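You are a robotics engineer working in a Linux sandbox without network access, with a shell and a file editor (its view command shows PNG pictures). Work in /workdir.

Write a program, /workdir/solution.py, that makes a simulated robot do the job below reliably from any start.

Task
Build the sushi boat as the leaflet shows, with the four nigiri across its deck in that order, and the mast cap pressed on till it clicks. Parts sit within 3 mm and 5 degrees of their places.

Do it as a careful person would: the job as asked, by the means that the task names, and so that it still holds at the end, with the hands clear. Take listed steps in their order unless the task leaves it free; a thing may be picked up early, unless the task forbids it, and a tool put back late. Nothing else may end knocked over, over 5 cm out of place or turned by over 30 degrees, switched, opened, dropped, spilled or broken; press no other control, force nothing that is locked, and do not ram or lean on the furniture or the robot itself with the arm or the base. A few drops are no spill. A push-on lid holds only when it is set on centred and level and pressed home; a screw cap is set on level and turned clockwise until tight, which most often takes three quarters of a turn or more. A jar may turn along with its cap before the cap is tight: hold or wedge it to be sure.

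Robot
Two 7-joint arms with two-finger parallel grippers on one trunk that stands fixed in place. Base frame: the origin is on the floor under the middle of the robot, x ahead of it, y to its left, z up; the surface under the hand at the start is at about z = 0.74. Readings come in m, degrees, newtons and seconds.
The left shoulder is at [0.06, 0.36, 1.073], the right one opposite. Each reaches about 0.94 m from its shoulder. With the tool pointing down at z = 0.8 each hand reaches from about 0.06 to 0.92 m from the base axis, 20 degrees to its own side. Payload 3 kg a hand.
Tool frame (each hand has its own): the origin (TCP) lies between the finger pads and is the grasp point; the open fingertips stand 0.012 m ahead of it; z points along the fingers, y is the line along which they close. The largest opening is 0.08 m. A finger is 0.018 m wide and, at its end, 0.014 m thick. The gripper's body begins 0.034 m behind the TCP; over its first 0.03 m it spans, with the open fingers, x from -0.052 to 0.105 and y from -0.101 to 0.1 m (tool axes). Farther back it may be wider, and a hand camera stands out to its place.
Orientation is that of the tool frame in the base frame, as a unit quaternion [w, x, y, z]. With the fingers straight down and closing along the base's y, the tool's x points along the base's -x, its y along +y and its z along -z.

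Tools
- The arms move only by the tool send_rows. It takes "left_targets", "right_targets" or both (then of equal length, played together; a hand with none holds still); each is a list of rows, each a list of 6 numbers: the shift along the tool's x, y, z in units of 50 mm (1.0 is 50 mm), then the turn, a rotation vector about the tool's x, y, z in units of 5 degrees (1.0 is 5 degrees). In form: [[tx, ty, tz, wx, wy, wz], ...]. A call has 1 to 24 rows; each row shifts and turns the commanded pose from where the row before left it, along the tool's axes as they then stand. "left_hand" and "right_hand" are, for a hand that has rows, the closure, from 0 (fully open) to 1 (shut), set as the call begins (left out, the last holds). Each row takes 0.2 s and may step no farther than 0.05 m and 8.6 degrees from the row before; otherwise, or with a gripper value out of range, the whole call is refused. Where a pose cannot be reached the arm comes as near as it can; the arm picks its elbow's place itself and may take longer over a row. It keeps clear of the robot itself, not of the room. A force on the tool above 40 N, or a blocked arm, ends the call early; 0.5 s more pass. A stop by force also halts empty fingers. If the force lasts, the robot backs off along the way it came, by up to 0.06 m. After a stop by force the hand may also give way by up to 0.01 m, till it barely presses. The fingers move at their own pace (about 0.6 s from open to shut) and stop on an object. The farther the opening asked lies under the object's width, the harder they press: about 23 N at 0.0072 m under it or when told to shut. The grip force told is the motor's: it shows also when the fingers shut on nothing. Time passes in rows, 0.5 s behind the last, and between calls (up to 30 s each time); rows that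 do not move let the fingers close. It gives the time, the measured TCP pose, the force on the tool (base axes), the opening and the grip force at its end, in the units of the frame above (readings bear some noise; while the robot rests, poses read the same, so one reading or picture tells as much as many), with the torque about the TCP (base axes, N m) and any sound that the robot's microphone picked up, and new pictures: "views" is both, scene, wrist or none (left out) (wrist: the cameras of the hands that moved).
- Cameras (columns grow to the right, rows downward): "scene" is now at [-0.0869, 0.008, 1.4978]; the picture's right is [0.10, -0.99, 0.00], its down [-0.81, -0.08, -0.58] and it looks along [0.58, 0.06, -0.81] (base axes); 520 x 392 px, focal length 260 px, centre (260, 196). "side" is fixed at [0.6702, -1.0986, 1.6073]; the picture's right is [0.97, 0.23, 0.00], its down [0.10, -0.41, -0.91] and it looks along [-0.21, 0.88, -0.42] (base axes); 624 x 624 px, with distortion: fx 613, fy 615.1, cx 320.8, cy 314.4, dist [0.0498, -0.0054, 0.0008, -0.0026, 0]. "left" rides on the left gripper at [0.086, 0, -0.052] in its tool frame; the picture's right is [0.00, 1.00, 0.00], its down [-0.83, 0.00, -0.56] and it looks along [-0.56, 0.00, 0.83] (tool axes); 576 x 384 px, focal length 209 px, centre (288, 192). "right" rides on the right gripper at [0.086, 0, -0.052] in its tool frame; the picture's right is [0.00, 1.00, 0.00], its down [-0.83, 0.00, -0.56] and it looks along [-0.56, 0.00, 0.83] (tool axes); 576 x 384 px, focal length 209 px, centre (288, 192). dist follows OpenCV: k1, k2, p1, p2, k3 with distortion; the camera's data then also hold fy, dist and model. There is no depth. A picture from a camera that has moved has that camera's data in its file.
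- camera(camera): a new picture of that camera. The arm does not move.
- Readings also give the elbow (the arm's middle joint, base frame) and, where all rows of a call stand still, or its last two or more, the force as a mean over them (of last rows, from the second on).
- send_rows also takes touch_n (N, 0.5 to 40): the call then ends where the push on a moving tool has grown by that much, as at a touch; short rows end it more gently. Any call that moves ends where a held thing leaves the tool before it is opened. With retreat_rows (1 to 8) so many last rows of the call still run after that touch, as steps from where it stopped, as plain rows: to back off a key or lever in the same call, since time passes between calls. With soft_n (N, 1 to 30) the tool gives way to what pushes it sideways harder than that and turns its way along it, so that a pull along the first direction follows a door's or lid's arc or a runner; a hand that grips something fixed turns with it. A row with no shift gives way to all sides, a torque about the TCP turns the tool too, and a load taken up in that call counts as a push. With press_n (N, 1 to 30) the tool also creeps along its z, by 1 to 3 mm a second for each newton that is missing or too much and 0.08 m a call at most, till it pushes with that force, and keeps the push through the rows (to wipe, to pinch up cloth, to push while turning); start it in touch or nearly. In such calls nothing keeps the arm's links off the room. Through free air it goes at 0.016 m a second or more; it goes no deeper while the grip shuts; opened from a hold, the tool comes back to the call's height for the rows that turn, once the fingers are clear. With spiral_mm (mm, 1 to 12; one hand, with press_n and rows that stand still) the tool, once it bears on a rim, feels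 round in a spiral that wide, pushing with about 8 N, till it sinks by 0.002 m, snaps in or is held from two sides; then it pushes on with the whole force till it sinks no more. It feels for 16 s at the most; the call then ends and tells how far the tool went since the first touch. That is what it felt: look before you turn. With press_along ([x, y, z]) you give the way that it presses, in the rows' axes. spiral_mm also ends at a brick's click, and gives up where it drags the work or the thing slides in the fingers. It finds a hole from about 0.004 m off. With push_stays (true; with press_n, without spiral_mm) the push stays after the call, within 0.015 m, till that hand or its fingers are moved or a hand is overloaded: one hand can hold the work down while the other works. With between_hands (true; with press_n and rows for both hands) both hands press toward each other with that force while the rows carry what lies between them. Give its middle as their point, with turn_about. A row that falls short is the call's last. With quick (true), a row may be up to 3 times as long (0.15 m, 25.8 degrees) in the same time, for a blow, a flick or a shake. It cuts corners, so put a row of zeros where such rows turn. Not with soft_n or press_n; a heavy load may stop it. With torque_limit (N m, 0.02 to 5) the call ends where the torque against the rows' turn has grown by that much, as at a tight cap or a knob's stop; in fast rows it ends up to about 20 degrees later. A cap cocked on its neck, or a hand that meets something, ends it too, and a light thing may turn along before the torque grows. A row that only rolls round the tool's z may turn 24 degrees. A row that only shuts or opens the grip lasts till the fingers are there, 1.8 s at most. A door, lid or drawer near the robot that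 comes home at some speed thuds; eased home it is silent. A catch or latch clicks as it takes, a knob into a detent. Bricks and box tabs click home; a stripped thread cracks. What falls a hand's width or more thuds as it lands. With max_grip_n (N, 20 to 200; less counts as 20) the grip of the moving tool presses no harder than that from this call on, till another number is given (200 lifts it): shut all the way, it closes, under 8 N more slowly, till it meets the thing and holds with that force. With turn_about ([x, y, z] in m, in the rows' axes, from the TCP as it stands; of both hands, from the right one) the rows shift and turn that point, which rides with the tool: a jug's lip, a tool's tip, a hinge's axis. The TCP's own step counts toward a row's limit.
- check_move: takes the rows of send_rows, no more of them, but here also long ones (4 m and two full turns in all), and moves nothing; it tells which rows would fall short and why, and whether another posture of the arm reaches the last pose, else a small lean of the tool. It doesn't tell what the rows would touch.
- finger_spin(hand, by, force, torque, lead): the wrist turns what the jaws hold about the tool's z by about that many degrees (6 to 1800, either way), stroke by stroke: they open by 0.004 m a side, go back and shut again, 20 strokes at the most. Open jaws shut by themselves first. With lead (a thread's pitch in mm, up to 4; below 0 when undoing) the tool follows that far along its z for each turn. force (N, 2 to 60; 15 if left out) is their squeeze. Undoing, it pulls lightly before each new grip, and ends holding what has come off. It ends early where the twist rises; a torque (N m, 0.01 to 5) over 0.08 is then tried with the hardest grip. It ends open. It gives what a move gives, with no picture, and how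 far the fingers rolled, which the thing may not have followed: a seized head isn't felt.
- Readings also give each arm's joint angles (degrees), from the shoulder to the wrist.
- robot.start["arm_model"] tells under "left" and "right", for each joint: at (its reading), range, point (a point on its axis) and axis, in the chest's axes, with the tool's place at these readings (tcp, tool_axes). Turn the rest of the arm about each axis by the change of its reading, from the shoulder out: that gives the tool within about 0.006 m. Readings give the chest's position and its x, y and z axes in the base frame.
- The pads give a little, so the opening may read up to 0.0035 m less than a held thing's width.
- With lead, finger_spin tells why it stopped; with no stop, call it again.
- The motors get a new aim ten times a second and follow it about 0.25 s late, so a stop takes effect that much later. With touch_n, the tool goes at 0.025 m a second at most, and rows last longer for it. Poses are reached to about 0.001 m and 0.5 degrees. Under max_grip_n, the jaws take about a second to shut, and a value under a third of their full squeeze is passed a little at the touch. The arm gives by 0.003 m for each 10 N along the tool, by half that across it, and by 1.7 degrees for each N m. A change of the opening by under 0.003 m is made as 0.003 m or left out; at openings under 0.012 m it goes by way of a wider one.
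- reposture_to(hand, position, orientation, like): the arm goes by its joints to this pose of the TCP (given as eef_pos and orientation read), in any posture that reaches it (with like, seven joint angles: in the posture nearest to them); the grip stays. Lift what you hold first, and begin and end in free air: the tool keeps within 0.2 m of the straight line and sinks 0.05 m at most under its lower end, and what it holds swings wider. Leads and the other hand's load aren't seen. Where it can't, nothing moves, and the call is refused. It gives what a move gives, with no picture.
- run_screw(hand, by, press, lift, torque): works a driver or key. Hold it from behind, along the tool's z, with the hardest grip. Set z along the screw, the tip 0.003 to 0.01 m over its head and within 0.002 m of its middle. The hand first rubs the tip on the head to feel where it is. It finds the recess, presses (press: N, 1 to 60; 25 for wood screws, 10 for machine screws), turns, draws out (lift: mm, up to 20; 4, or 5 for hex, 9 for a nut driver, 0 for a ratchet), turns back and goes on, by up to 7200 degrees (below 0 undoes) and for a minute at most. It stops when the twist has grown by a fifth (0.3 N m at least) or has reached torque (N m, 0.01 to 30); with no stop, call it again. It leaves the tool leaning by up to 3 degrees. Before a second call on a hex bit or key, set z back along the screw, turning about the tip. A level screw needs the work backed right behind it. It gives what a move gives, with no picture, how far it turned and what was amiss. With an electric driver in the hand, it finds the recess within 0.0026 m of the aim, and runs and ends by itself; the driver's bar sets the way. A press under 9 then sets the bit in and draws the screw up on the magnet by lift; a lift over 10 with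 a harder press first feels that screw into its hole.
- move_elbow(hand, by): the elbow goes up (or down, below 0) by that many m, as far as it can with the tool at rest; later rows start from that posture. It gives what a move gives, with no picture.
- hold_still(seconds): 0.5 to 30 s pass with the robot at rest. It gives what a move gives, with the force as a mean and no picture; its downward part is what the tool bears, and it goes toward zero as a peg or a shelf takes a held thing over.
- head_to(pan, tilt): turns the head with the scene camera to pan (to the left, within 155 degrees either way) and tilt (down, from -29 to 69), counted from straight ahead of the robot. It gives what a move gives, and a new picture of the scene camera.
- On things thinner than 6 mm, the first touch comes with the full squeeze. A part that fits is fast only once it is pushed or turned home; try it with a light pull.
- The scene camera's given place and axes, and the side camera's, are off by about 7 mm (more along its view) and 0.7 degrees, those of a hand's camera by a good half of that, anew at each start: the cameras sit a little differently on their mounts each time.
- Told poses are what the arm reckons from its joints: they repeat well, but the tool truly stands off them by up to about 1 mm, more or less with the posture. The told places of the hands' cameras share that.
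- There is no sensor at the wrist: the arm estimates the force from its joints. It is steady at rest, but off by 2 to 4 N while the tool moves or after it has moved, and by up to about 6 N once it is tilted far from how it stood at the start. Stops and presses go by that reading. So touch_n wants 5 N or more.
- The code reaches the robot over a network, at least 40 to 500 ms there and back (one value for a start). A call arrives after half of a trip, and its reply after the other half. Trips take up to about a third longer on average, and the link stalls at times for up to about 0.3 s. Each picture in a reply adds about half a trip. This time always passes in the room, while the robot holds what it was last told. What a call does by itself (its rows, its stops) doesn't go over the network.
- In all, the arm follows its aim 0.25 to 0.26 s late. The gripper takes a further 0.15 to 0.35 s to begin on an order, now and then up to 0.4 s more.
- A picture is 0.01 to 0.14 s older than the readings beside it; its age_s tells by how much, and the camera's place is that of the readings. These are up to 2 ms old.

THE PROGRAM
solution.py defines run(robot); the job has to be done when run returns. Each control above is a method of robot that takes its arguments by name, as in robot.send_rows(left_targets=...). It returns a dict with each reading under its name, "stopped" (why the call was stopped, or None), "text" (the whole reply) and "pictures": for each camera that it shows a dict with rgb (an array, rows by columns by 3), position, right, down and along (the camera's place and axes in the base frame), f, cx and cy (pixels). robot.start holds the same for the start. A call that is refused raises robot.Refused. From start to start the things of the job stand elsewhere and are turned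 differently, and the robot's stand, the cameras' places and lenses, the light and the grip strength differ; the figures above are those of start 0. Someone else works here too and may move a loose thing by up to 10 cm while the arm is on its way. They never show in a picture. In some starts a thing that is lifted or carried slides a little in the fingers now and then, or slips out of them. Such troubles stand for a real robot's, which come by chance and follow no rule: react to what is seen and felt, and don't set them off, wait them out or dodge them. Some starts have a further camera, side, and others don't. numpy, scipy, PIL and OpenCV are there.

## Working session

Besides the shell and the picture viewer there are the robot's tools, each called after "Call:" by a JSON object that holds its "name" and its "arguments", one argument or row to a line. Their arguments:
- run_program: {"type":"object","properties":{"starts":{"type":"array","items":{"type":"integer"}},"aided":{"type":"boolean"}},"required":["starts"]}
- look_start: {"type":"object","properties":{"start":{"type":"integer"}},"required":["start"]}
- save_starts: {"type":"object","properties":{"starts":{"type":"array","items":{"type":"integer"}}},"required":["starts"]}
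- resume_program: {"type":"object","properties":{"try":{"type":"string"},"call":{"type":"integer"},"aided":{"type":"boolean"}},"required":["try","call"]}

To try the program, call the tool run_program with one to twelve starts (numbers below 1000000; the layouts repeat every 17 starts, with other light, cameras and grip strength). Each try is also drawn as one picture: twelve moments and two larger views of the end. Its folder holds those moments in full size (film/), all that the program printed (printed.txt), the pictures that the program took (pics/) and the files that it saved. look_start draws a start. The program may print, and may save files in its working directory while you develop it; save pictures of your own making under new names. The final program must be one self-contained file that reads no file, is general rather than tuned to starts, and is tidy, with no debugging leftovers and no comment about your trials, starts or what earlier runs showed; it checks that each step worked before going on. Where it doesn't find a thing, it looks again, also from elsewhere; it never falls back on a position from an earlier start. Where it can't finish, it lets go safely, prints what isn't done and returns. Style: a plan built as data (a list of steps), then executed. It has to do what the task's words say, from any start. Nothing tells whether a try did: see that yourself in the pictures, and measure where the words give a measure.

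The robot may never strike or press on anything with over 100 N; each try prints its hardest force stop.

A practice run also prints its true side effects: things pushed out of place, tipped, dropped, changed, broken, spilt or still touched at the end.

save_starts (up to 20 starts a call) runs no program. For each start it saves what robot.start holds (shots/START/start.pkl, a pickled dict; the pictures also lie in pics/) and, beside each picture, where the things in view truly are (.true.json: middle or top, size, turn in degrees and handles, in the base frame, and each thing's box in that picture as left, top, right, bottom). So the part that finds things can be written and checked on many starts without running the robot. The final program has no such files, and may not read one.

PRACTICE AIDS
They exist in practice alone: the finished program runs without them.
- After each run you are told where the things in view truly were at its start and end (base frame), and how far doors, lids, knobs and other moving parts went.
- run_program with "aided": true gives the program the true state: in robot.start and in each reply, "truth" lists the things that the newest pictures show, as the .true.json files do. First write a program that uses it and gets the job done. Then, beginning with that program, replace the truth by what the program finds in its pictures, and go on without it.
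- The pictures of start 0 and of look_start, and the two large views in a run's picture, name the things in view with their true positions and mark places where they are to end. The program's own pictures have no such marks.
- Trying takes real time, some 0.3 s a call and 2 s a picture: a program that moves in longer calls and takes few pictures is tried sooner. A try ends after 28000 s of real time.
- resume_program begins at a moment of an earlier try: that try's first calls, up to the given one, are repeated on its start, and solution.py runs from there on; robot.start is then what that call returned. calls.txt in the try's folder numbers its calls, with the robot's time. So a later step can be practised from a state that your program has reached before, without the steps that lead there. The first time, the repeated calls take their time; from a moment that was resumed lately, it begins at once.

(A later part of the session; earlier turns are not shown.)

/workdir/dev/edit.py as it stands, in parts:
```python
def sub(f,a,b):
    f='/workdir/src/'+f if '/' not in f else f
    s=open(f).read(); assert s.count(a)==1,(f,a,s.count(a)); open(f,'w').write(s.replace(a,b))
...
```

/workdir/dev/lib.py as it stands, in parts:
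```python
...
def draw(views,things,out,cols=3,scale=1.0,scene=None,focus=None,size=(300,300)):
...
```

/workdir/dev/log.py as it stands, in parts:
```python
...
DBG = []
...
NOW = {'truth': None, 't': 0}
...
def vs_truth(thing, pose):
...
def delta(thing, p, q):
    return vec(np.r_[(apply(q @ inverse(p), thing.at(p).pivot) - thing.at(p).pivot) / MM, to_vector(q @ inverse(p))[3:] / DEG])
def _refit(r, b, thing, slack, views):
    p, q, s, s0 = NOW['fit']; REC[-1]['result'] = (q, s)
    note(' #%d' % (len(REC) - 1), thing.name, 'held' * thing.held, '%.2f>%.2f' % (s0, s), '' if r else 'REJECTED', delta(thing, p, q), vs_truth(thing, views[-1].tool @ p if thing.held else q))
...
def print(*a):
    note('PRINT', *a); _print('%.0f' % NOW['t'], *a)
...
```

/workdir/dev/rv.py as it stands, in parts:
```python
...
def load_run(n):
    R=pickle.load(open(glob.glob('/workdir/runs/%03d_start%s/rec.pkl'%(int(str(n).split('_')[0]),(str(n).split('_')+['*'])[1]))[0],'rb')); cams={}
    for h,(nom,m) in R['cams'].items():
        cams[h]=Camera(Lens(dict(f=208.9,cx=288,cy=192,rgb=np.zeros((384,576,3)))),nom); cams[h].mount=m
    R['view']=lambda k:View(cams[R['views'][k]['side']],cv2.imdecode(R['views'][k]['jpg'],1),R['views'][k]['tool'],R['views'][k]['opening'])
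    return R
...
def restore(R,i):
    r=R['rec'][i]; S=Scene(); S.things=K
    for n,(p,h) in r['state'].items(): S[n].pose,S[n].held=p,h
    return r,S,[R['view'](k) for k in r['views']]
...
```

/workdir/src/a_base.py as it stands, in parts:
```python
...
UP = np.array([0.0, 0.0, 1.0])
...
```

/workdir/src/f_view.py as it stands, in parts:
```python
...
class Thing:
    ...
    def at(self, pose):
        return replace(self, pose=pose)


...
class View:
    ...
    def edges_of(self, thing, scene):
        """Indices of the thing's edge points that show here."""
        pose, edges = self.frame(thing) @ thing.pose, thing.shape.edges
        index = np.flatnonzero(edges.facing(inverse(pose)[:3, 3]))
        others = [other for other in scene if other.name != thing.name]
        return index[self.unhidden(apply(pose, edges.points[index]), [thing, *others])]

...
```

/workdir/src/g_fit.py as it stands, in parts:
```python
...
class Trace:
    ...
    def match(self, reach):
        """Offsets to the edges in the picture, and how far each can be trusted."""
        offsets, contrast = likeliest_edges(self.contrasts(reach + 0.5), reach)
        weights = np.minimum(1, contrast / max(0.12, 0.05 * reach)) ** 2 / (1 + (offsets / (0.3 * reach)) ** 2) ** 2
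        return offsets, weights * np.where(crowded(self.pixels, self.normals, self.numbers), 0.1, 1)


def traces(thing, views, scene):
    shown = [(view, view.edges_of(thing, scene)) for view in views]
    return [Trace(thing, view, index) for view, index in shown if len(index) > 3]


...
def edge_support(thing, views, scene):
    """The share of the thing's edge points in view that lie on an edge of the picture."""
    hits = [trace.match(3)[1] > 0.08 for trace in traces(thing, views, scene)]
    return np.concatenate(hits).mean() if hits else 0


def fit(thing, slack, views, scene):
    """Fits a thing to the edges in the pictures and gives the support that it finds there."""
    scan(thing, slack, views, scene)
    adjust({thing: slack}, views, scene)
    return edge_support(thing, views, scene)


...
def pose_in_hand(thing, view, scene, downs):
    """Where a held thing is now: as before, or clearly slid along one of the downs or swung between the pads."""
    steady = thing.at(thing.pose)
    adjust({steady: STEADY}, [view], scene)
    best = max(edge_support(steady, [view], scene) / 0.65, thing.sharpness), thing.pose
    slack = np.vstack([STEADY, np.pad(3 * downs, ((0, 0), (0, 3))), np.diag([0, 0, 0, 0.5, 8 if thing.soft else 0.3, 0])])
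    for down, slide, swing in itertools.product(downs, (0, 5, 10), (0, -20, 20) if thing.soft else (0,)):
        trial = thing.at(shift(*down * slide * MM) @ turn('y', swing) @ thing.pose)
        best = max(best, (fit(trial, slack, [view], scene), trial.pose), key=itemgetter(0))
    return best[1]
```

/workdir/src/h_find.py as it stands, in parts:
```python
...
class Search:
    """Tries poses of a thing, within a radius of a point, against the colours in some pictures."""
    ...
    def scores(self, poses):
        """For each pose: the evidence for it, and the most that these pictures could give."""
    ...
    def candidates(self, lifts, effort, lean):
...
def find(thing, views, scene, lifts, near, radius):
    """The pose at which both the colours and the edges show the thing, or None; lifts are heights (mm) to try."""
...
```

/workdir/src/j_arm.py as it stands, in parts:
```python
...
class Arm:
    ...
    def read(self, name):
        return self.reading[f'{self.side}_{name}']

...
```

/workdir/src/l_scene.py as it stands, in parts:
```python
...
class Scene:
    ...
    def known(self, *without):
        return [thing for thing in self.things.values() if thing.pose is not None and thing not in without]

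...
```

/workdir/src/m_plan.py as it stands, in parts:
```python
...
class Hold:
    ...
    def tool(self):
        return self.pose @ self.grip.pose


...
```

```bash
cd /workdir && cat src/d_chain.py && cat dev/log.py && cat dev/q6.py && cat dev/rv.py && cat dev/p1.py && cat dev/all8.sh && cat dev/t8.py
```

```text
# ---------------------------------------------------------------- kinematics

class Chain:
    """Forward and inverse kinematics of one arm, for many postures at once."""

    def __init__(self, model, chest):
        self.zero = np.array(model['at']) * DEG
        self.low, self.high = np.array(model['range']).T * DEG
        self.points = apply(chest, model['point'])
        self.axes = unit(np.array(model['axis']) @ chest[:3, :3].T)
        self.tool = chest @ from_axes(model['tcp'], model['tool_axes'])
        self.cross = np.array([np.cross(np.eye(3), axis) for axis in self.axes])

    def forward(self, joints):
        """Tool poses, and the points and axes of the joints."""
        angles = np.atleast_2d(joints) - self.zero
        count = len(angles)
        frame = np.tile(np.eye(4), (count, 1, 1))
        step = frame.copy()
        points, axes = np.empty((count, 7, 3)), np.empty((count, 7, 3))
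        sines, versines = np.sin(angles), 1 - np.cos(angles)
        for j, (point, axis, cross) in enumerate(zip(self.points, self.axes, self.cross)):
            points[:, j] = frame[:, :3, :3] @ point + frame[:, :3, 3]
            axes[:, j] = frame[:, :3, :3] @ axis
            step[:, :3, :3] = (np.eye(3) + sines[:, j, None, None] * cross
                               + versines[:, j, None, None] * (cross @ cross))
            step[:, :3, 3] = point - step[:, :3, :3] @ point
            frame = frame @ step
        return frame @ self.tool, points, axes

    def solve(self, targets, seeds, relax=0.3, rounds=40):
        """Postures near the seeds that reach the targets, and whether they do."""
        joints = np.array(seeds, float)
        for i in range(rounds + 1):
            tools, points, axes = self.forward(joints)
            twist = Rotation.from_matrix(targets[:, :3, :3] @ tools[:, :3, :3].transpose(0, 2, 1))
            error = np.c_[targets[:, :3, 3] - tools[:, :3, 3], 0.3 * twist.as_rotvec()]
            if i == rounds:
                break
            levers = np.cross(axes, tools[:, None, :3, 3] - points)
            jacobian = np.concatenate([levers, 0.3 * axes], axis=2).transpose(0, 2, 1)
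            wish = -relax * self.strain_slope(joints) * (i < rounds - 10)
            error = error - (jacobian @ wish[..., None])[..., 0]
            square = jacobian @ jacobian.transpose(0, 2, 1) + 2e-4 * np.eye(6)
            step = wish + (jacobian.transpose(0, 2, 1) @ np.linalg.solve(square, error[..., None]))[..., 0]
            step /= np.maximum(1, np.abs(step).max(axis=1, keepdims=True) / 0.35)
            joints = np.clip(joints + step, self.low + 4 * DEG, self.high - 4 * DEG)
        return joints, np.linalg.norm(error, axis=1) < 0.5 * MM

    def excess(self, joints):
        """How far each joint is inside the last part of its range (signed)."""
        margin = np.array([30, 20, 30, 25, 30, 25, 30]) * DEG
        low = self.low + margin + np.array([0, 0, 0, 20, 0, 20, 0]) * DEG
        return joints - np.clip(joints, low, self.high - margin)

    def strain_slope(self, joints):
        slope = self.excess(joints)
        slope[:, 2] += 0.4 * joints[:, 2]
        return slope

    def strain(self, joints):
        """A cost that is low with the elbow up and all joints well inside their ranges."""
        return 6 * (self.excess(joints) ** 2).sum(axis=1) + 0.4 * joints[:, 2] ** 2 + 0.1 * joints[:, 4] ** 2

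    def postures(self, targets):
        """The easiest posture for each target and its strain (inf where there is none)."""
        targets = np.array(targets)
        reach = targets[:, :3, 3] - self.points[0]
        bearing = np.arctan2(reach[:, 1], reach[:, 0]) * self.axes[0, 2]
        postures, strains = np.zeros((len(targets), 7)), np.full(len(targets), np.inf)
        for twist in (0, -1, 1):
            index = np.flatnonzero(strains > 4)
            if len(index):
                seeds = np.tile(np.array([-40 * twist, 20, 40 * twist, 115, 70 * twist, 50, 0]) * DEG, (3, len(index), 1))
                seeds[..., 0] += bearing[index]
                seeds[..., 6] = np.array([[-150], [-45], [60]]) * DEG
                joints, reached = self.solve(np.tile(targets[index], (3, 1, 1)), seeds.reshape(-1, 7))
                for k, posture, strain in zip(np.tile(index, 3)[reached], joints[reached], self.strain(joints[reached])):
                    if strain < strains[k]:
                        postures[k], strains[k] = posture, strain
        return postures, strains


# ---- development logging (not part of the final program)
import pickle, time, traceback
DBG = []
LOG = []
REC = []
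SEEN = {}
NOW = {'truth': None, 't': 0}
def note(*a):
    LOG.append('%6.1f ' % NOW['t'] + ' '.join(str(x) for x in a))
def vec(v):
    return '[' + ' '.join('%.1f' % x for x in v) + ']'
TN = {'hull': 'boat hull', 'deck': 'bamboo deck', 'cabin': 'boat cabin', 'roof': 'cabin roof', 'railing': 'boat railing', 'other railing': 'boat railing',
      'mast': 'boat mast', 'sail': 'boat sail', 'cap': 'mast cap', 'slate': 'sushi slate', **{n: n + ' nigiri' for n in NIGIRI}}
def vs_truth(thing, pose):
    m = apply(pose, thing.shape.middle)
    c = [t for t in NOW['truth'] or [] if t['name'] == TN.get(thing.name)]
    if not c:
        return ''
    t = min(c, key=lambda t: np.linalg.norm(m - t['centre']))
    d = (m - t['centre']) / MM
    if thing.name == 'hull':
        d[2] = (pose[2, 3] - 0.792) / MM
    per = 360 / min(thing.folds, 4)
    return 'err' + vec(d) + ' yaw%.1f tilt%.0f/%s' % ((np.arctan2(pose[1, 0], pose[0, 0]) / DEG - t['yaw'] + per / 2) % per - per / 2, tilt_of(pose), t.get('tilt'))
class Spy:
    def __init__(self, robot):
        self.r = robot; self.start = robot.start; self.Refused = robot.Refused; self.n = 0
    def __getattr__(self, name):
        def call(**k):
            self.n += 1
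            try:
                rep = getattr(self.r, name)(**k)
            except self.Refused as e:
                note('REFUSED', name, str(e)[:150]); raise
            NOW['t'] = rep.get('time_s', NOW['t']); NOW['call'] = self.n
            if k.get('views'):
                NOW['truth'] = rep.get('truth')
                busy = [TN.get(a.load.name) for a in NOW['b'].arms if a.load] + [NOW.get('last')]
                NOW['last'] = busy[0]
                for t in NOW['truth'] or []:
                    was = SEEN.get(t['name'])
                    if was and t['name'] not in busy and t['name'] != 'boat railing' and np.linalg.norm(np.subtract(was, t['centre'])) > 0.0025:
                        note('TRUTH', t['name'], 'moved', vec(np.subtract(t['centre'], was) / MM))
                    SEEN[t['name']] = t['centre']
            if rep.get('stopped') and 'as much as was asked' not in rep['stopped'] or rep.get('heard'):
                side = 'left' if 'left_targets' in k or k.get('hand') == 'left' else 'right'
                note('  stop:', str(rep.get('stopped'))[:60], 'heard', rep.get('heard'), 'F', vec(rep[side + '_contact_force']))
            return rep
        return call
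def wrap(cls, name, before=None, after=None):
    f = getattr(cls, name)
    def g(*a, **k):
        if before: before(*a, **k)
        r = f(*a, **k)
        if after: after(r, *a, **k)
        return r
    setattr(cls, name, g)
VIEWS = []
def _pic(v, arm, *a):
    v.k = len(VIEWS); VIEWS.append(dict(side=arm.side, jpg=cv2.imencode('.png', v.rgb)[1], tool=v.tool, told=camera_pose(arm.reading['pictures'][arm.side]), read=arm.pose, opening=arm.opening, truth=NOW['truth'], t=NOW['t'], call=NOW.get('call')))
wrap(Arm, 'take_picture', after=_pic)
_track = track
def track(thing, slack, views, scene):
    p = thing.pose; s0 = edge_support(thing, views, scene); s = _track(thing, slack, views, scene); NOW['fit'] = (p, thing.pose, s, s0); return s
def state(b):
    return {n: (t.pose, t.held) for n, t in b.scene.things.items()}
def _refit0(b, thing, slack, views):
    REC.append(dict(kind='refit', name=thing.name, slack=slack, views=[v.k for v in views], state=state(b)))
def delta(thing, p, q):
    return vec(np.r_[(apply(q @ inverse(p), thing.at(p).pivot) - thing.at(p).pivot) / MM, to_vector(q @ inverse(p))[3:] / DEG])
def _refit(r, b, thing, slack, views):
    p, q, s, s0 = NOW['fit']; REC[-1]['result'] = (q, s)
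    note(' #%d' % (len(REC) - 1), thing.name, 'held' * thing.held, '%.2f>%.2f' % (s0, s), '' if r else 'REJECTED', delta(thing, p, q), vs_truth(thing, views[-1].tool @ p if thing.held else q))
wrap(Builder, 'refit', _refit0, _refit)
def _load0(b, arm, view):
    NOW['prior'] = arm.load.pose
    REC.append(dict(kind='load', name=arm.load.name, views=[view.k], state=state(b), ref=NOW['ref']))
def _load(r, b, arm, view):
    thing = arm.load; p = NOW['prior']; REC[-1]['result'] = (thing.pose, 0); took = thing.pose is not p
    note(' #%d' % (len(REC) - 1), thing.name, 'held %.2f' % edge_support(thing.at(p), [view], b.scene.known()), vs_truth(thing, view.tool @ p),
         *(['SLID %.2f' % edge_support(thing, [view], b.scene.known()), delta(thing, p, thing.pose), vs_truth(thing, view.tool @ thing.pose)] if took else []))
wrap(Builder, 'refit_load', _load0, _load)
wrap(Arm, 'squeeze_gently', after=lambda r, a, *x: note('  squeezed', '%.1f/%.1f' % (a.opening / MM, a.read('finger_force'))))
def _spot0(b, thing, views, *a):
    DBG.clear(); NOW['was'] = thing.pose
    REC.append(dict(kind='spot', name=thing.name, args=a, views=[v.k for v in views], state=state(b)))
def _spot(r, b, thing, views, *a):
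    d = [x for x in DBG if x[1] is thing.pose]; REC[-1]['result'] = (thing.pose if r else None, 0)
    mv = np.linalg.norm(thing.middle - thing.at(NOW['was']).middle) / MM if r and NOW['was'] is not None else 0
    note(' #%d spot' % (len(REC) - 1), thing.name, len(views), 'views', ('ratio%.2f sup%.2f moved%.0f ' % (d[0][2] / d[0][3], d[0][4], mv) + vs_truth(thing, thing.pose)) if r else 'NOT FOUND')
    if mv > 12: print('moved:', thing.name, round(mv), 'at', NOW['t'])
wrap(Builder, 'spot', _spot0, _spot)
wrap(Builder, 'approach', lambda b, t, h: note('APPROACH', t.name, h.arm.side, 'cost%.1f' % h.cost, 'w%.0f open%.0f' % (h.grip.width / MM, h.opening / MM), 'lean%.0f' % (180 - tilt_of(h.tool)), vec(h.grip.pose[:3, 3] / MM), 'call', NOW.get('call')))
wrap(Builder, 'grasp', lambda b, t, h: (note('GRASP', t.name), NOW.update(ref=len(VIEWS) + 1)), lambda r, b, t, h: note('  gap%.1f force%.1f' % (h.arm.opening / MM, h.arm.read('finger_force')), 'in hand', delta(t, inverse(h.grip.pose), t.pose)))
wrap(Builder, 'park', lambda b, a, *x: note('PARK', a.load.name))
wrap(Builder, 'insert', lambda b, a, s: note('INSERT', s.part, 'call', NOW.get('call')))
wrap(Builder, 'search', lambda b, t, *x: note('SEARCH', t.name))
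wrap(Builder, 'lower', lambda b, *x: NOW.update(pecks=len(SETTLE)), lambda r, b, a, p, *x: note('  lowered', r, 'pecks', len(SETTLE) - NOW['pecks'], 'at', vec(to_vector(inverse(p) @ a.pose @ a.load.pose) / FIT_UNITS)))
wrap(Builder, 'shows', after=lambda r, b, t, v: note('  shows', r, 'v%d %.2f' % (v.k, edge_support(t, [v], b.scene.known()))))
wrap(Builder, 'recover', lambda b: note('RECOVER'))
def _rel(b, a, o):
    note('RELEASE', a.load.name, 'F', vec(a.read('contact_force')))
wrap(Builder, 'release', _rel)
wrap(Builder, 'in_place', after=lambda r, b, s, *x: note('IN PLACE' if r else 'NOT IN PLACE', s.part))
wrap(Arm, 'press', after=lambda r, a, f: note('press', f, vec(a.pose[:3, 3] / MM), a.sounds))
def _settle0(a, goal):
    NOW['n0'] = NOW.get('call')
wrap(Arm, 'settle', _settle0, lambda r, a, goal: SETTLE.append((NOW['call'] - NOW['n0'], *to_vector(inverse(goal) @ a.pose) / FIT_UNITS)))
SETTLE = []
_print = print
def print(*a):
    note('PRINT', *a); _print('%.0f' % NOW['t'], *a)
_Builder_init = Builder.__init__
def _init(b, robot):
    _Builder_init(b, robot); NOW['b'] = b
Builder.__init__ = _init
_run = run
def run(robot):
    t0 = time.process_time()
    try:
        _run(Spy(robot))
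    except Exception:
        _print(traceback.format_exc()[-1200:])
    finally:
        b = NOW['b']
        open('log.txt', 'w').write('\n'.join(LOG) + '\n')
        start = {k: v for k, v in robot.start.items() if k != 'pictures'}
        pickle.dump(dict(views=VIEWS, rec=REC, settle=SETTLE, start=start, cams={a.side: (a.camera.nominal, a.camera.mount) for a in b.arms}, end=state(b)), open('rec.pkl', 'wb'))
        _print('cpu %.0f s, %d pictures' % (time.process_time() - t0, len(VIEWS)))
"""replay in-hand tracking against the truth"""
exec(open('/workdir/dev/rv.py').read().split("if __name__")[0])
src=open('/workdir/dev/log.py').read(); NOW={}; exec(src[src.index('def vec'):src.index('class Spy')]); exec(src[src.index('def delta'):src.index('def _refit(')])
for n in sys.argv[1:]:
    R=load_run(n); cur={}; t0=time.time(); cnt=0
    for i,r in enumerate(R['rec']):
        if r['kind']!='load': continue
        r,S,V=restore(R,i); t=S[r['name']]; t.pose=cur.setdefault(r['ref'],t.pose); p=t.pose; v=V[0]; cnt+=1
        downs=-np.array([v.tool[2,:3],R['views'][r['ref']]['tool'][2,:3]])
        q=pose_in_hand(t,v,S.known(),downs[:1 if downs[0]@downs[1]>.97 else 2]); NOW['truth']=R['views'][r['views'][0]]['truth']
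        e=vs_truth(t,v.tool@p); big=e and max(abs(float(x)) for x in e[4:e.index(']')].split())>2.2
        if q is not p or big: print(n,i,t.name,'%.2f'%edge_support(t,V,S.known()),e,*(['SLID %.2f'%edge_support(t.at(q),V,S.known()),delta(t,p,q),vs_truth(t,v.tool@q)] if q is not p else []))
        cur[r['ref']]=q
    print(n,cnt,'%.1f s each'%((time.time()-t0)/cnt))
"""show recorded fits: rv.py RUN rec... ; draws the result on the views"""
exec(open('/workdir/dev/lib.py').read()); DBG=[]
def load_run(n):
    R=pickle.load(open(glob.glob('/workdir/runs/%03d_start%s/rec.pkl'%(int(str(n).split('_')[0]),(str(n).split('_')+['*'])[1]))[0],'rb')); cams={}
    for h,(nom,m) in R['cams'].items():
        cams[h]=Camera(Lens(dict(f=208.9,cx=288,cy=192,rgb=np.zeros((384,576,3)))),nom); cams[h].mount=m
    R['view']=lambda k:View(cams[R['views'][k]['side']],cv2.imdecode(R['views'][k]['jpg'],1),R['views'][k]['tool'],R['views'][k]['opening'])
    return R
K=make_things()
def restore(R,i):
    r=R['rec'][i]; S=Scene(); S.things=K
    for n,(p,h) in r['state'].items(): S[n].pose,S[n].held=p,h
    return r,S,[R['view'](k) for k in r['views']]
if __name__=='__main__':
    R=load_run(sys.argv[1]); ims=[]
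    for a in sys.argv[2:]:
        if a[0]=='v':
            im=np.ascontiguousarray(R['view'](int(a[1:])).rgb[::-1,::-1,::-1]); ims.append(cv2.resize(im,None,fx=1.35,fy=1.35)); continue
        r,S,V=restore(R,int(a.rstrip('+'))); t=S[r['name']]
        if r['result'][0] is not None: t.pose=r['result'][0]
        for v in (V if a[-1]=='+' else V[-1:]):
            im=draw([v],[t] if t.pose is not None else [],None,1,1.35,S.known()); cv2.putText(im,a+' '+t.name,(30,20),0,.6,(0,255,255),2); ims.append(im)
    while len(ims)%2: ims.append(ims[0]*0)
    cv2.imwrite('/workdir/v/d.png',np.vstack([np.hstack(ims[i:i+2]) for i in range(0,len(ims),2)]))
exec(open('/workdir/dev/lib.py').read())
class R: pass
SEATS=[('deck','hull',shift(z=-.012)),('railing','hull',shift(y=PIN_Y*MM)),('other railing','hull',shift(y=-PIN_Y*MM)),('cabin','hull',shift(PEG*MM)),('roof','cabin',shift(z=.038))]+[(n,'hull',shift(x*MM)) for n,x in zip(NIGIRI,(-69,-23,23,69))]+[('mast','hull',shift(.16,0,-.012)),('sail','mast',shift(z=.08)),('cap','mast',shift(z=.1735))]
def setup(s):
    D=pickle.load(open(f'/workdir/data/s{s}.pkl','rb')); r=R(); r.start=D['start']; F=pickle.load(open(f'/workdir/data/found{s}.pk','rb'))
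    arms=[Arm(r,h) for h in('left','right')]; S=Scene()
    for n,p in F['poses'].items(): S[n].pose=p
    c=S['cap']; c.pose=levelled(c)
    S.mark_ground(); return S,arms
def lean(h): return '%.0f'%(np.arccos(-h.tool[2,2])/DEG)
if __name__=='__main__':
  for s in map(int,sys.argv[1:]):
    S,arms=setup(s); out=f'{s:2d} '; t0=time.time(); P0={n:t.pose for n,t in S.things.items()}
    for n,b,seat in SEATS:
        t=S[n]; goal=S[b].pose@seat; out+=n[:4]+':'
        for k in range(4):
            c,a,l=choose(S,t,goal,arms)
            if not a:
                S0=setup(s)[0]; c,a,l=choose(S0,S0[n],goal,arms,False); out+='NONE! early:%.0f'%c+(f'({lean(a)},{a.cost:.1f})' if a else ''); break
            out+=f'{a.arm.side[0]}{c:.0f}'+(f'({lean(a)},{lean(l)})' if lean(l)!='0' else '')
            if apart(l.pose,goal)[0]<1e-4: break
            t.pose=levelled(t.at(l.pose)); out+='w%.0f>'%(a.grip.width/MM)
        out+=' '; t.pose=goal
    print(out,'%.0fs'%(time.time()-t0),flush=True)
export OMP_NUM_THREADS=1 OPENBLAS_NUM_THREADS=1; (python dev/t8.py 0 1 2 3 4 5 6 7 8 9 10 11 12 > /tmp/a.txt &  python dev/t8.py 13 14 15 16 17 21 22 23 25 27 29 30 > /tmp/b.txt; wait); cat /tmp/a.txt /tmp/b.txt | cut -c1-330
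exec(open('/workdir/dev/cal.py').read())
def symerr(t,P,n):
    best=min(np.linalg.norm(to_vector(inverse(t.pose)@P@turn('z',360*k/n))[3:])/DEG for k in range(n))
    return np.linalg.norm(apply(P,t.shape.middle)-t.middle)/MM,best
DBG=[]
for s in (map(int,sys.argv[1:]) if sys.argv[1:] else STARTS):
    _,ccal,_,T,N=load_cal(s); D,cams,views=load_survey(s); t0=time.time(); line_=f'{s:2d}'; log=[]
    for h in cams:
        p=D['start']['pictures'][h]; views.append(View(cams[h],p['rgb'],camera_pose(p)@inverse(cams[h].nominal),0.08))
    K=make_things(); known=lambda:[t for t in K.values() if t.pose is not None]
    def loc(n,lifts=(0,)):
        DBG.clear(); K[n].pose=find(K[n],views,known(),lifts)
        tr=[t for t in T if t.name[:5]==n.replace('other ','')[:5]]
        for _,q,tot,most,sup in DBG: log.append((s,n,min(symerr(t,q,K[n].folds)[0] for t in tr),tot,most,sup,q is K[n].pose))
    loc('hull')
    K['hull'].pose=levelled(K['hull']); adjust({K['hull']:FLAT},views,known(),(14,12,12,10,10,8,8,6,6,4,4,3,3,2),list(cams.values()))
    big=['slate','deck','railing','other railing','roof','cabin']
    for n in ['leaflet']+big: loc(n)
    big=[n for n in big if K[n].pose is not None]
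    for n in big: K[n].pose=levelled(K[n])
    adjust({K[n]:FLAT for n in ['hull']+big if K[n].pose is not None},views,known(),(8,8,6,6,5,5,4,4,3,3,2,2,1.5,1.5),list(cams.values()))
    for n in NIGIRI: loc(n,(0,12))
    loc('sail',[26])
    if K['sail'].pose is not None:
        tr=[K['stand'].at(K['sail'].pose@sp@inverse(SAIL_ON_STAND)) for sp in K['sail'].spins]
        sup=[fit(t,LEVEL,views,known()) for t in tr]; K['stand'].pose=tr[np.argmax(sup)].pose; line_+=' st %.2f/%.2f'%(max(sup),min(sup))
        K['mast'].pose=K['stand'].pose@MAST_IN_STAND; K['sail'].pose=K['stand'].pose@SAIL_ON_STAND
    loc('cap',(0,12))
    for n,th in K.items():
        if th.pose is None: line_+=' '+n+' NONE!'; continue
        t=min((t for t in T if t.name[:5]==n.replace('other ','')[:5]),key=lambda t:np.linalg.norm(t.middle-th.middle))
        d,a=symerr(t,th.pose,th.folds)
        if t.tilt and n!='cap': a=abs(tilt_of(th.pose)-t.tilt)
        if d>2.5 or a>4: line_+=f' {n[:4]} {d:.0f}/{a:.0f}'+('!' if d>8 or a>15 else ' ')
    line_+=' cams '+' '.join('%.1f/%.2f'%(apart(cams[h].mount,ccal[h].mount)[0]/MM,apart(cams[h].mount,ccal[h].mount)[1]) for h in cams)
    print(line_,'%.0fs'%(time.time()-t0),flush=True); pickle.dump(log,open(f'/tmp/log{s}.pkl','wb'))
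    pickle.dump(dict(poses={n:t.pose for n,t in K.items()},mounts={h:c.mount for h,c in cams.items()}),open(f'/workdir/data/found{s}.pk','wb'))
```

```bash
cd /workdir && export OMP_NUM_THREADS=1 OPENBLAS_NUM_THREADS=1 && cat > dev/q7.py <<'E'
"""replay in-hand tracking: counts of edge points"""
exec(open('/workdir/dev/rv.py').read().split("if __name__")[0])
src=open('/workdir/dev/log.py').read(); NOW={}; exec(src[src.index('def vec'):src.index('class Spy')]); exec(src[src.index('def delta'):src.index('def _refit(')])
def cnt_(t,V,S):
    h=[tr.match(3)[1]>.08 for tr in traces(t,V,S.known())]
    h=np.concatenate(h) if h else np.zeros(0); return '%d/%d'%(h.sum(),len(h))
for n in sys.argv[1:]:
    R=load_run(n); cur={}; t0=time.time(); cnt=0
    for i,r in enumerate(R['rec']):
        if r['kind']!='load': continue
        r,S,V=restore(R,i); t=S[r['name']]; t.pose=cur.setdefault(r['ref'],t.pose); p=t.pose; v=V[0]; cnt+=1
        downs=-np.array([v.tool[2,:3],R['views'][r['ref']]['tool'][2,:3]])
        q=pose_in_hand(t,v,S.known(),downs[:1 if downs[0]@downs[1]>.97 else 2]); NOW['truth']=R['views'][r['views'][0]]['truth']
        e=vs_truth(t,v.tool@p); big=e and max(abs(float(x)) for x in e[4:e.index(']')].split())>2.2
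        if q is not p or big: print(n,i,t.name,cnt_(t,V,S),e[:e.find(']')+1],*(['SLID',cnt_(t.at(q),V,S),delta(t,p,q),vs_truth(t,v.tool@q)] if q is not p else []))
        cur[r['ref']]=q
E
(python dev/q7.py 25_8 25_6 > /tmp/a.txt & python dev/q7.py 25_4 25_10 > /tmp/b.txt; wait); cat /tmp/a.txt /tmp/b.txt | cut -c1-170
```

```text
25_8 15 deck 77/253 err[-0.5 0.1 7.4] SLID 251/278 [0.1 0.5 4.8 -1.3 0.7 0.5] err[0.5 -0.8 0.3] yaw-0.3 tilt2/1
25_8 22 deck 145/275 err[1.2 -1.5 0.2] SLID 231/268 [0.1 0.3 2.6 -0.1 -0.3 -0.2] err[0.6 -1.7 -2.5] yaw0.3 tilt4/8
25_8 23 deck 172/282 err[0.8 -1.4 -2.7]
25_8 24 deck 84/282 err[1.0 -1.4 -2.4] SLID 214/276 [0.7 -0.2 -4.2 0.6 -1.5 0.4] err[1.8 -1.1 2.8] yaw-0.8 tilt1/4
25_8 28 deck 198/276 err[1.7 -1.4 2.5]
25_8 30 deck 185/276 err[2.3 -1.1 2.4]
25_8 31 deck 184/276 err[2.4 -1.2 2.0]
25_8 34 deck 204/276 err[1.7 -1.5 2.6]
25_8 36 deck 154/276 err[1.8 -1.5 2.4]
25_8 38 deck 172/276 err[2.4 -0.7 2.2]
25_8 39 deck 207/276 err[2.5 -0.7 1.8]
25_8 40 deck 91/259 err[2.0 -1.0 10.5] SLID 188/280 [0.1 0.3 5.6 -0.3 -1.3 0.0] err[2.1 -1.2 4.3] yaw-0.8 tilt1/5
25_8 89 roof 35/267 err[0.2 -1.1 2.3] SLID 215/266 [-0.1 0.1 2.6 -0.2 -0.3 -0.1] err[0.1 -1.2 -0.2] yaw0.4 tilt1/0
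25_8 121 prawn 89/163 err[-0.0 -0.2 0.8] SLID 139/163 [-0.3 -0.1 0.5 0.3 2.9 -0.1] err[0.3 -0.4 0.3] yaw1.4 tilt3/3
25_8 132 mackerel 86/165 err[-0.3 -0.7 0.7] SLID 140/162 [-1.8 0.6 1.8 1.5 1.1 0.0] err[0.8 0.3 -1.1] yaw-0.6 tilt19/20
25_8 139 mackerel 26/162 err[1.1 -1.8 -1.9] SLID 127/177 [0.6 1.0 -1.6 -0.6 0.1 0.1] err[2.2 -1.5 -0.1] yaw0.4 tilt1/0
25_8 140 mackerel 47/177 err[2.4 -1.7 -1.2] SLID 132/177 [0.0 0.0 -1.1 -0.4 0.3 0.1] err[2.5 -1.8 -0.1] yaw-0.2 tilt1/0
25_8 178 sail 151/275 err[1.3 -1.0 1.3] SLID 231/273 [0.1 0.0 0.8 0.9 0.1 0.0] err[0.7 -1.0 0.5] yaw-0.2 tilt1/1
25_8 205 cap 19/80 err[0.2 -0.7 -0.5] SLID 34/79 [-0.5 -0.2 -0.1 0.0 0.1 0.0] err[0.0 -0.6 -1.1] yaw0.3 tilt0/4
25_4 36 railing 85/168 err[0.1 -0.3 0.9] SLID 131/164 [0.1 0.4 1.3 0.7 0.3 0.2] err[-0.2 -0.1 -0.4] yaw0.1 tilt1/0
25_4 78 tuna 33/112 err[-0.4 1.4 -0.1] SLID 32/32 [0.4 -0.0 16.7 0.3 -13.8 -0.0] err[-0.5 0.4 -16.7] yaw-0.8 tilt14/0
25_4 80 tuna 13/13 err[-0.2 -0.6 -16.5]
25_4 91 omelette 36/119 err[-0.4 1.7 0.4] SLID 36/39 [-0.7 -0.1 15.5 1.0 -5.9 0.3] err[-0.6 0.6 -15.1] yaw-1.2 tilt6/0
25_10 29 railing 58/122 err[-0.7 -0.6 -0.4] SLID 121/124 [0.2 0.7 1.1 -0.0 -0.3 0.2] err[-0.6 -1.3 -1.5] yaw0.4 tilt0/0
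25_10 34 railing 24/124 err[-1.2 -0.2 -2.0] SLID 121/122 [-0.3 -0.7 -1.0 -0.2 0.3 0.0] err[-0.5 0.1 -1.0] yaw0.1 tilt1/1
25_10 41 other railing 44/124 err[-1.1 -1.0 3.3] SLID 123/131 [-0.3 -0.1 4.4 -0.1 -0.2 -0.1] err[-1.0 -0.7 -1.1] yaw0.1 tilt0/0
25_10 73 tuna 79/160 err[0.1 -0.9 1.2] SLID 149/162 [-1.2 -0.4 1.2 1.5 -2.9 -0.4] err[0.6 -0.2 -0.9] yaw-0.1 tilt21/21
25_10 74 tuna 52/172 err[-0.8 -0.4 3.7] SLID 155/165 [-0.3 0.5 5.5 -1.3 -11.6 0.4] err[-0.1 -1.7 -1.7] yaw-0.1 tilt15/12
25_10 78 tuna 123/165 err[-0.2 -0.8 -2.7]
25_10 102 omelette 71/116 err[0.8 -0.6 0.2] SLID 33/34 [-1.0 -0.0 15.8 0.0 -5.1 -0.0] err[0.7 -2.0 -15.5] yaw0.0 tilt5/0
25_10 117 mackerel 65/162 err[0.9 0.8 0.2] SLID 123/162 [-1.5 0.3 0.4 -1.8 1.3 0.0] err[-0.1 -0.0 -0.5] yaw0.1 tilt2/0
```

```bash
cd /workdir && export OMP_NUM_THREADS=1 OPENBLAS_NUM_THREADS=1 && (python dev/p1.py 0 1 2 3 4 5 6 7 8 > /tmp/a.txt & python dev/p1.py 9 10 11 12 13 14 15 16 > /tmp/b.txt; wait); cat /tmp/a.txt /tmp/b.txt | cut -c1-260
```

```text
 0 deck:r2 rail:r0 othe:r1(15,15) cabi:l0 roof:l3 tuna:l2(10,10) omel:l7 praw:l1 mack:l0 mast:r0 sail:r0 cap:r6(5,90)  23s
 1 deck:l2 rail:r0 othe:r1(15,15) cabi:l0 roof:l3 tuna:l0 omel:l1(10,10) praw:l2(10,10) mack:l0 mast:r0 sail:r0 cap:r13(10,10)w18>r6(5,90)  35s
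 2 deck:l2 rail:r1(15,15) othe:r1 cabi:l0 roof:l1 tuna:l0 omel:l0 praw:l0(10,10) mack:l4w27>l0 mast:r0 sail:r0 cap:r6(5,90)  31s
 3 deck:l2 rail:r1 othe:l0 cabi:l0 roof:l1 tuna:l0 omel:l0 praw:l1(10,10) mack:l0 mast:r0 sail:r0 cap:r6(5,90)  23s
 4 deck:r2 rail:r0(15,15) othe:r0 cabi:l0 roof:l1 tuna:l0 omel:l0 praw:l12(35,55)w60>r0 mack:l0 mast:r0 sail:r0 cap:r6(5,90)  28s
 5 deck:r2 rail:l0 othe:r0 cabi:l0 roof:l3 tuna:l5(30,30) omel:l0 praw:l11(25,53)w60>l0 mack:l0 mast:r0 sail:r0 cap:r6(5,90)  27s
 6 deck:r2 rail:r0 othe:r0 cabi:l0 roof:l1 tuna:l5(5,20)w27>l0 omel:l5w27>l0 praw:l0(10,10) mack:l0 mast:r0 sail:r0 cap:NONE! early:22(7,7.0)  63s
 7 deck:r2 rail:r0 othe:r0 cabi:l0 roof:l1 tuna:l0 omel:l0 praw:l0(10,10) mack:l7(10,10) mast:r0 sail:r0 cap:r13(10,10)w18>r6(5,90)  34s
 8 deck:r2 rail:r0 othe:r0 cabi:l0 roof:l3 tuna:l0 omel:l0 praw:l8(20,20)w27>r0 mack:l7(19,10) mast:l2 sail:l1(15,15) cap:l6(5,90)  32s
 9 deck:r2 rail:r0 othe:r2(15,15) cabi:l0 roof:l5 tuna:l0 omel:l0(10,10) praw:l1(10,10) mack:l0 mast:r0 sail:r0 cap:l17(10,10)w18>l6(5,90)  43s
10 deck:l2 rail:r9(15,15)w12>r0 othe:r0 cabi:l0 roof:l3 tuna:l5w27>l0 omel:l0 praw:l1(10,10) mack:l7(30,30) mast:r0 sail:r0 cap:l6(5,90)  32s
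11 deck:r2 rail:r1(15,15) othe:r0 cabi:l0 roof:l3 tuna:l1(10,10) omel:l0 praw:r0 mack:l1 mast:r0 sail:r0 cap:r6(5,90)  21s
12 deck:r2 rail:l0 othe:r1(15,15) cabi:l0 roof:l3 tuna:l1 omel:l6(16,10) praw:l1(10,10) mack:l0 mast:r0 sail:r0 cap:l13(10,10)w18>l6(5,90)  39s
13 deck:r2 rail:r1(15,15) othe:r0 cabi:l0 roof:l3 tuna:l8(25,25)w60>l10(45,33)w60>l0 omel:l13(15,53)w60>l0 praw:l4w27>l0 mack:l0(10,10) mast:r0 sail:r0 cap:l6(5,90)  45s
14 deck:r2 rail:r0 othe:r0 cabi:l0 roof:l3 tuna:l1(10,10) omel:l2 praw:l1 mack:l4(2,20)w27>l0 mast:r0 sail:r0 cap:r6(5,90)  27s
15 deck:l2 rail:r0 othe:r0 cabi:l0 roof:l3 tuna:l1 omel:l0 praw:l3(10,10) mack:l0 mast:r0 sail:r0 cap:r6(5,90)  23s
16 deck:l2 rail:r0(15,15) othe:r4 cabi:l0 roof:l1 tuna:l0 omel:l0 praw:l0 mack:l0 mast:r0 sail:r0 cap:r6(5,90)  21s
```

```bash
cd /workdir && export OMP_NUM_THREADS=1 OPENBLAS_NUM_THREADS=1 && python - <<'E'
exec(open('dev/edit.py').read())
sub('src/g_fit.py','''        best = max(best, (fit(trial, slack, [view], scene), trial.pose), key=itemgetter(0))
''','''        support = fit(trial, slack, [view], scene) * min(1, len(view.edges_of(trial, scene)) / in_view)
        best = max(best, (support, trial.pose), key=itemgetter(0))
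''')
sub('src/g_fit.py','''    best = max(edge_support(steady, [view], scene) / 0.65, thing.sharpness), thing.pose
''','''    best = max(edge_support(steady, [view], scene) / 0.65, thing.sharpness), thing.pose
    in_view = len(view.edges_of(steady, scene)) + 1
''')
E
cat dev/edit.py | head -20; cat dev/lib.py | head -12; grep -n "omelette" runs/025_start6/log.txt | sed -n 1,30p | cut -c1-150
```

```text
def sub(f,a,b):
    f='/workdir/src/'+f if '/' not in f else f
    s=open(f).read(); assert s.count(a)==1,(f,a,s.count(a)); open(f,'w').write(s.replace(a,b))
def between(f,a,b,new):
    """replace from the start of a up to (not including) b"""
    f='/workdir/src/'+f if '/' not in f else f
    s=open(f).read(); assert s.count(a)==1,(f,a,s.count(a)); i=s.index(a); j=s.index(b,i+1) if b else len(s); open(f,'w').write(s[:i]+new+s[j:])
"""dev helpers: load the sources and the survey data"""
import sys,pickle,time,glob,os
FILES=sorted(glob.glob('/workdir/src/*.py'))
for f in FILES: exec(compile(open(f).read(),f,'exec'))
np.set_printoptions(precision=2,suppress=True,linewidth=200)
STARTS=sorted(int(os.path.basename(f)[1:-4]) for f in glob.glob('/workdir/data/s*.pkl'))
def qpose(r,h):
    q=r[h+'_orientation']; T=shift(*r[h+'_eef_pos']); T[:3,:3]=Rotation.from_quat([q[1],q[2],q[3],q[0]]).as_matrix(); return T
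def load_survey(s):
    D=pickle.load(open(f'/workdir/data/s{s}.pkl','rb')); st=D['start']
    cams={h:Camera(Lens(st['pictures'][h]),inverse(qpose(st,h))@camera_pose(st['pictures'][h])) for h in ('left','right')}
    views=[View(cams[h],p['rgb'],camera_pose(p)@inverse(cams[h].nominal),o) for h,p,o in D['log']]
10:  66.9  #9 spot omelette 14 views ratio0.92 sup0.77 moved0 err[0.1 -0.6 0.5] yaw0.4 tilt29/28
119: 507.5 APPROACH omelette left cost2.0 w60 open78 lean25 [1.6 0.0 25.2] call 280
120: 529.2  #80 spot omelette 2 views ratio0.59 sup0.82 moved2 err[0.7 -0.3 -0.9] yaw-0.4 tilt31/28
121: 529.2 GRASP omelette
123: 590.7 PRINT Setback: missed the omelette
125: 592.9 APPROACH omelette left cost5.1 w60 open66 lean27 [1.6 0.0 25.2] call 325
126: 597.7 TRUTH omelette nigiri moved [2.0 3.0 2.0]
127: 600.0  #81 spot omelette 2 views ratio0.68 sup0.48 moved754 err[88.7 -752.3 -11.3] yaw68.6 tilt90/53
128: 600.0 PRINT moved: omelette 754 at 600.0
129: 600.0 PRINT Setback: found no way to grip the omelette
131: 605.2 PRINT Setback: found no way to grip the omelette
133: 608.0 PRINT Setback: found no way to grip the omelette
135: 610.8 PRINT Setback: found no way to grip the omelette
137: 613.6 PRINT Setback: found no way to grip the omelette
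139: 616.4 PRINT Setback: found no way to grip the omelette
140: 616.4 PRINT Stopped: found no way to grip the omelette. Not done: build in omelette, build in prawn, build in mackerel, build in mast, build in s
```

```bash
cd /workdir && export OMP_NUM_THREADS=1 OPENBLAS_NUM_THREADS=1 && cat > dev/q8.py <<'E'
"""replay a recorded spot: q8.py RUN_START rec"""
exec(open('/workdir/dev/rv.py').read().split("if __name__")[0])
src=open('/workdir/dev/log.py').read(); NOW={}; exec(src[src.index('def vec'):src.index('class Spy')])
R=load_run(sys.argv[1]); ims=[]
for a in sys.argv[2:]:
    r,S,V=restore(R,int(a)); t=S[r['name']]; NOW['truth']=R['views'][r['views'][-1]]['truth']; DBG.clear(); t0=time.time()
    near=t.middle if t.pose is not None else UP
    p=find(t,V,S.known(t),(0,12,52),near,.14 if t.pose is not None else np.inf)
    print(a,t.name,'NONE' if p is None else vs_truth(t,p),'%.0fs'%(time.time()-t0))
    for _,q,tot,most,sup in sorted(DBG,key=lambda d:-d[2]*d[4]**2)[:5]: print('   ',vs_truth(t,q),'%.2f/%.2f %.2f'%(tot,most,sup))
    if p is not None: t.pose=p
    ims+=[draw([v],[t] if t.pose is not None else [],None,1,1.35,S.known()) for v in V[-2:]]
cv2.imwrite('/workdir/v/d.png',np.vstack([np.hstack(ims[i:i+2]) for i in range(0,len(ims),2)]))
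E
python dev/q8.py 25_6 81
```

```text
81 omelette NONE 12s
    err[-0.8 -104.7 51.8] yaw-69.2 tilt48/53 0.19/0.36 0.29
    err[4.1 -116.4 46.0] yaw-56.4 tilt41/53 0.20/0.36 0.28
    err[-28.8 -121.4 34.4] yaw-76.9 tilt123/53 0.27/0.48 0.24
    err[15.0 -138.8 -1.2] yaw-83.5 tilt113/53 0.26/0.57 0.23
    err[-14.1 -118.8 37.7] yaw86.0 tilt77/53 0.28/0.53 0.21
```

View /workdir/v/d.png

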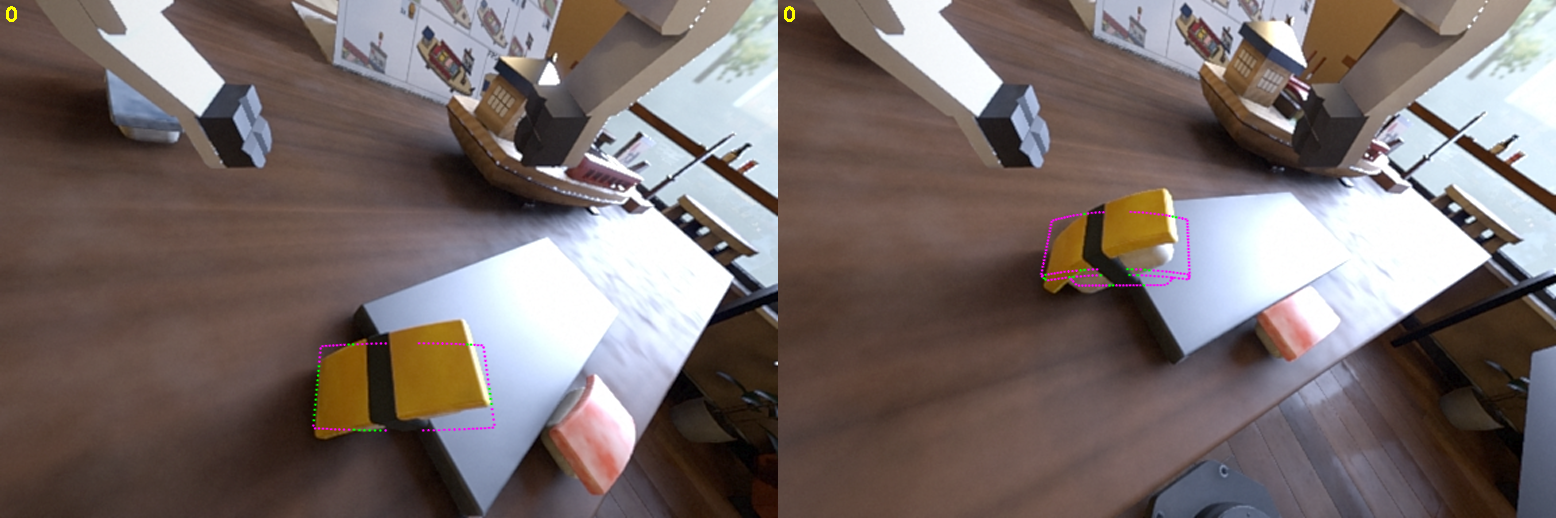

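```bash
cd /workdir && export OMP_NUM_THREADS=1 OPENBLAS_NUM_THREADS=1 && cat > /tmp/x.py <<'E'
exec(open('/workdir/dev/rv.py').read().split("if __name__")[0])
src=open('/workdir/dev/log.py').read(); NOW={}; exec(src[src.index('def vec'):src.index('class Spy')])
R=load_run('25_6'); r,S,V=restore(R,81); t=S['omelette']; NOW['truth']=R['views'][r['views'][-1]]['truth']
print([x for x in NOW['truth'] if 'omel' in x['name']], t.middle)
s=Search(t,V,S.known(t),t.middle,.14)
ims=[np.hstack([(np.clip(m[k]*.5+.5,0,1)*255).astype(np.uint8)[::-1,::-1] for k in range(len(m))]) for m in s.maps]
cv2.imwrite('/workdir/v/d.png',np.vstack(ims))
for eff,lean in((2,0),(6,0),(6,30)):
    c=s.candidates((0,12,52),eff,lean); sc=s.scores(np.array(c))
    for p,a,b in list(zip(c,*sc))[:4]: print(eff,lean,vs_truth(t,p),'%.2f %.2f'%(a,b))
E
python /tmp/x.py
```

```text
[{'name': 'omelette nigiri', 'centre': [0.436, 0.374, 0.765], 'size': [0.027, 0.06, 0.026], 'yaw': 158.0, 'tilt': 53, 'foot_top_z': [0.733, 0.796]}] [0.43 0.37 0.76]
2 0 err[-11.8 -131.1 35.1] yaw89.9 tilt75/53 0.30 0.52
2 0 err[-19.3 -139.6 2.6] yaw-65.3 tilt173/53 0.29 0.53
2 0 err[-7.5 -120.6 31.4] yaw-76.9 tilt50/53 0.28 0.50
2 0 err[-14.8 -113.2 30.9] yaw-72.4 tilt50/53 0.27 0.53
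6 0 err[-12.2 -133.8 35.5] yaw-89.5 tilt76/53 0.30 0.51
6 0 err[-19.6 -138.3 1.6] yaw-71.5 tilt165/53 0.30 0.53
6 0 err[3.8 -139.6 4.3] yaw-35.5 tilt60/53 0.29 0.55
6 0 err[-12.4 -110.8 2.0] yaw-59.6 tilt171/53 0.29 0.50
6 30 err[-14.2 -137.1 33.3] yaw86.1 tilt85/53 0.31 0.52
6 30 err[-17.2 -139.2 -2.6] yaw-29.8 tilt76/53 0.30 0.54
6 30 err[-9.8 -130.5 -8.9] yaw-35.1 tilt64/53 0.30 0.54
6 30 err[-15.4 -113.5 -2.7] yaw-50.8 tilt166/53 0.30 0.51
```

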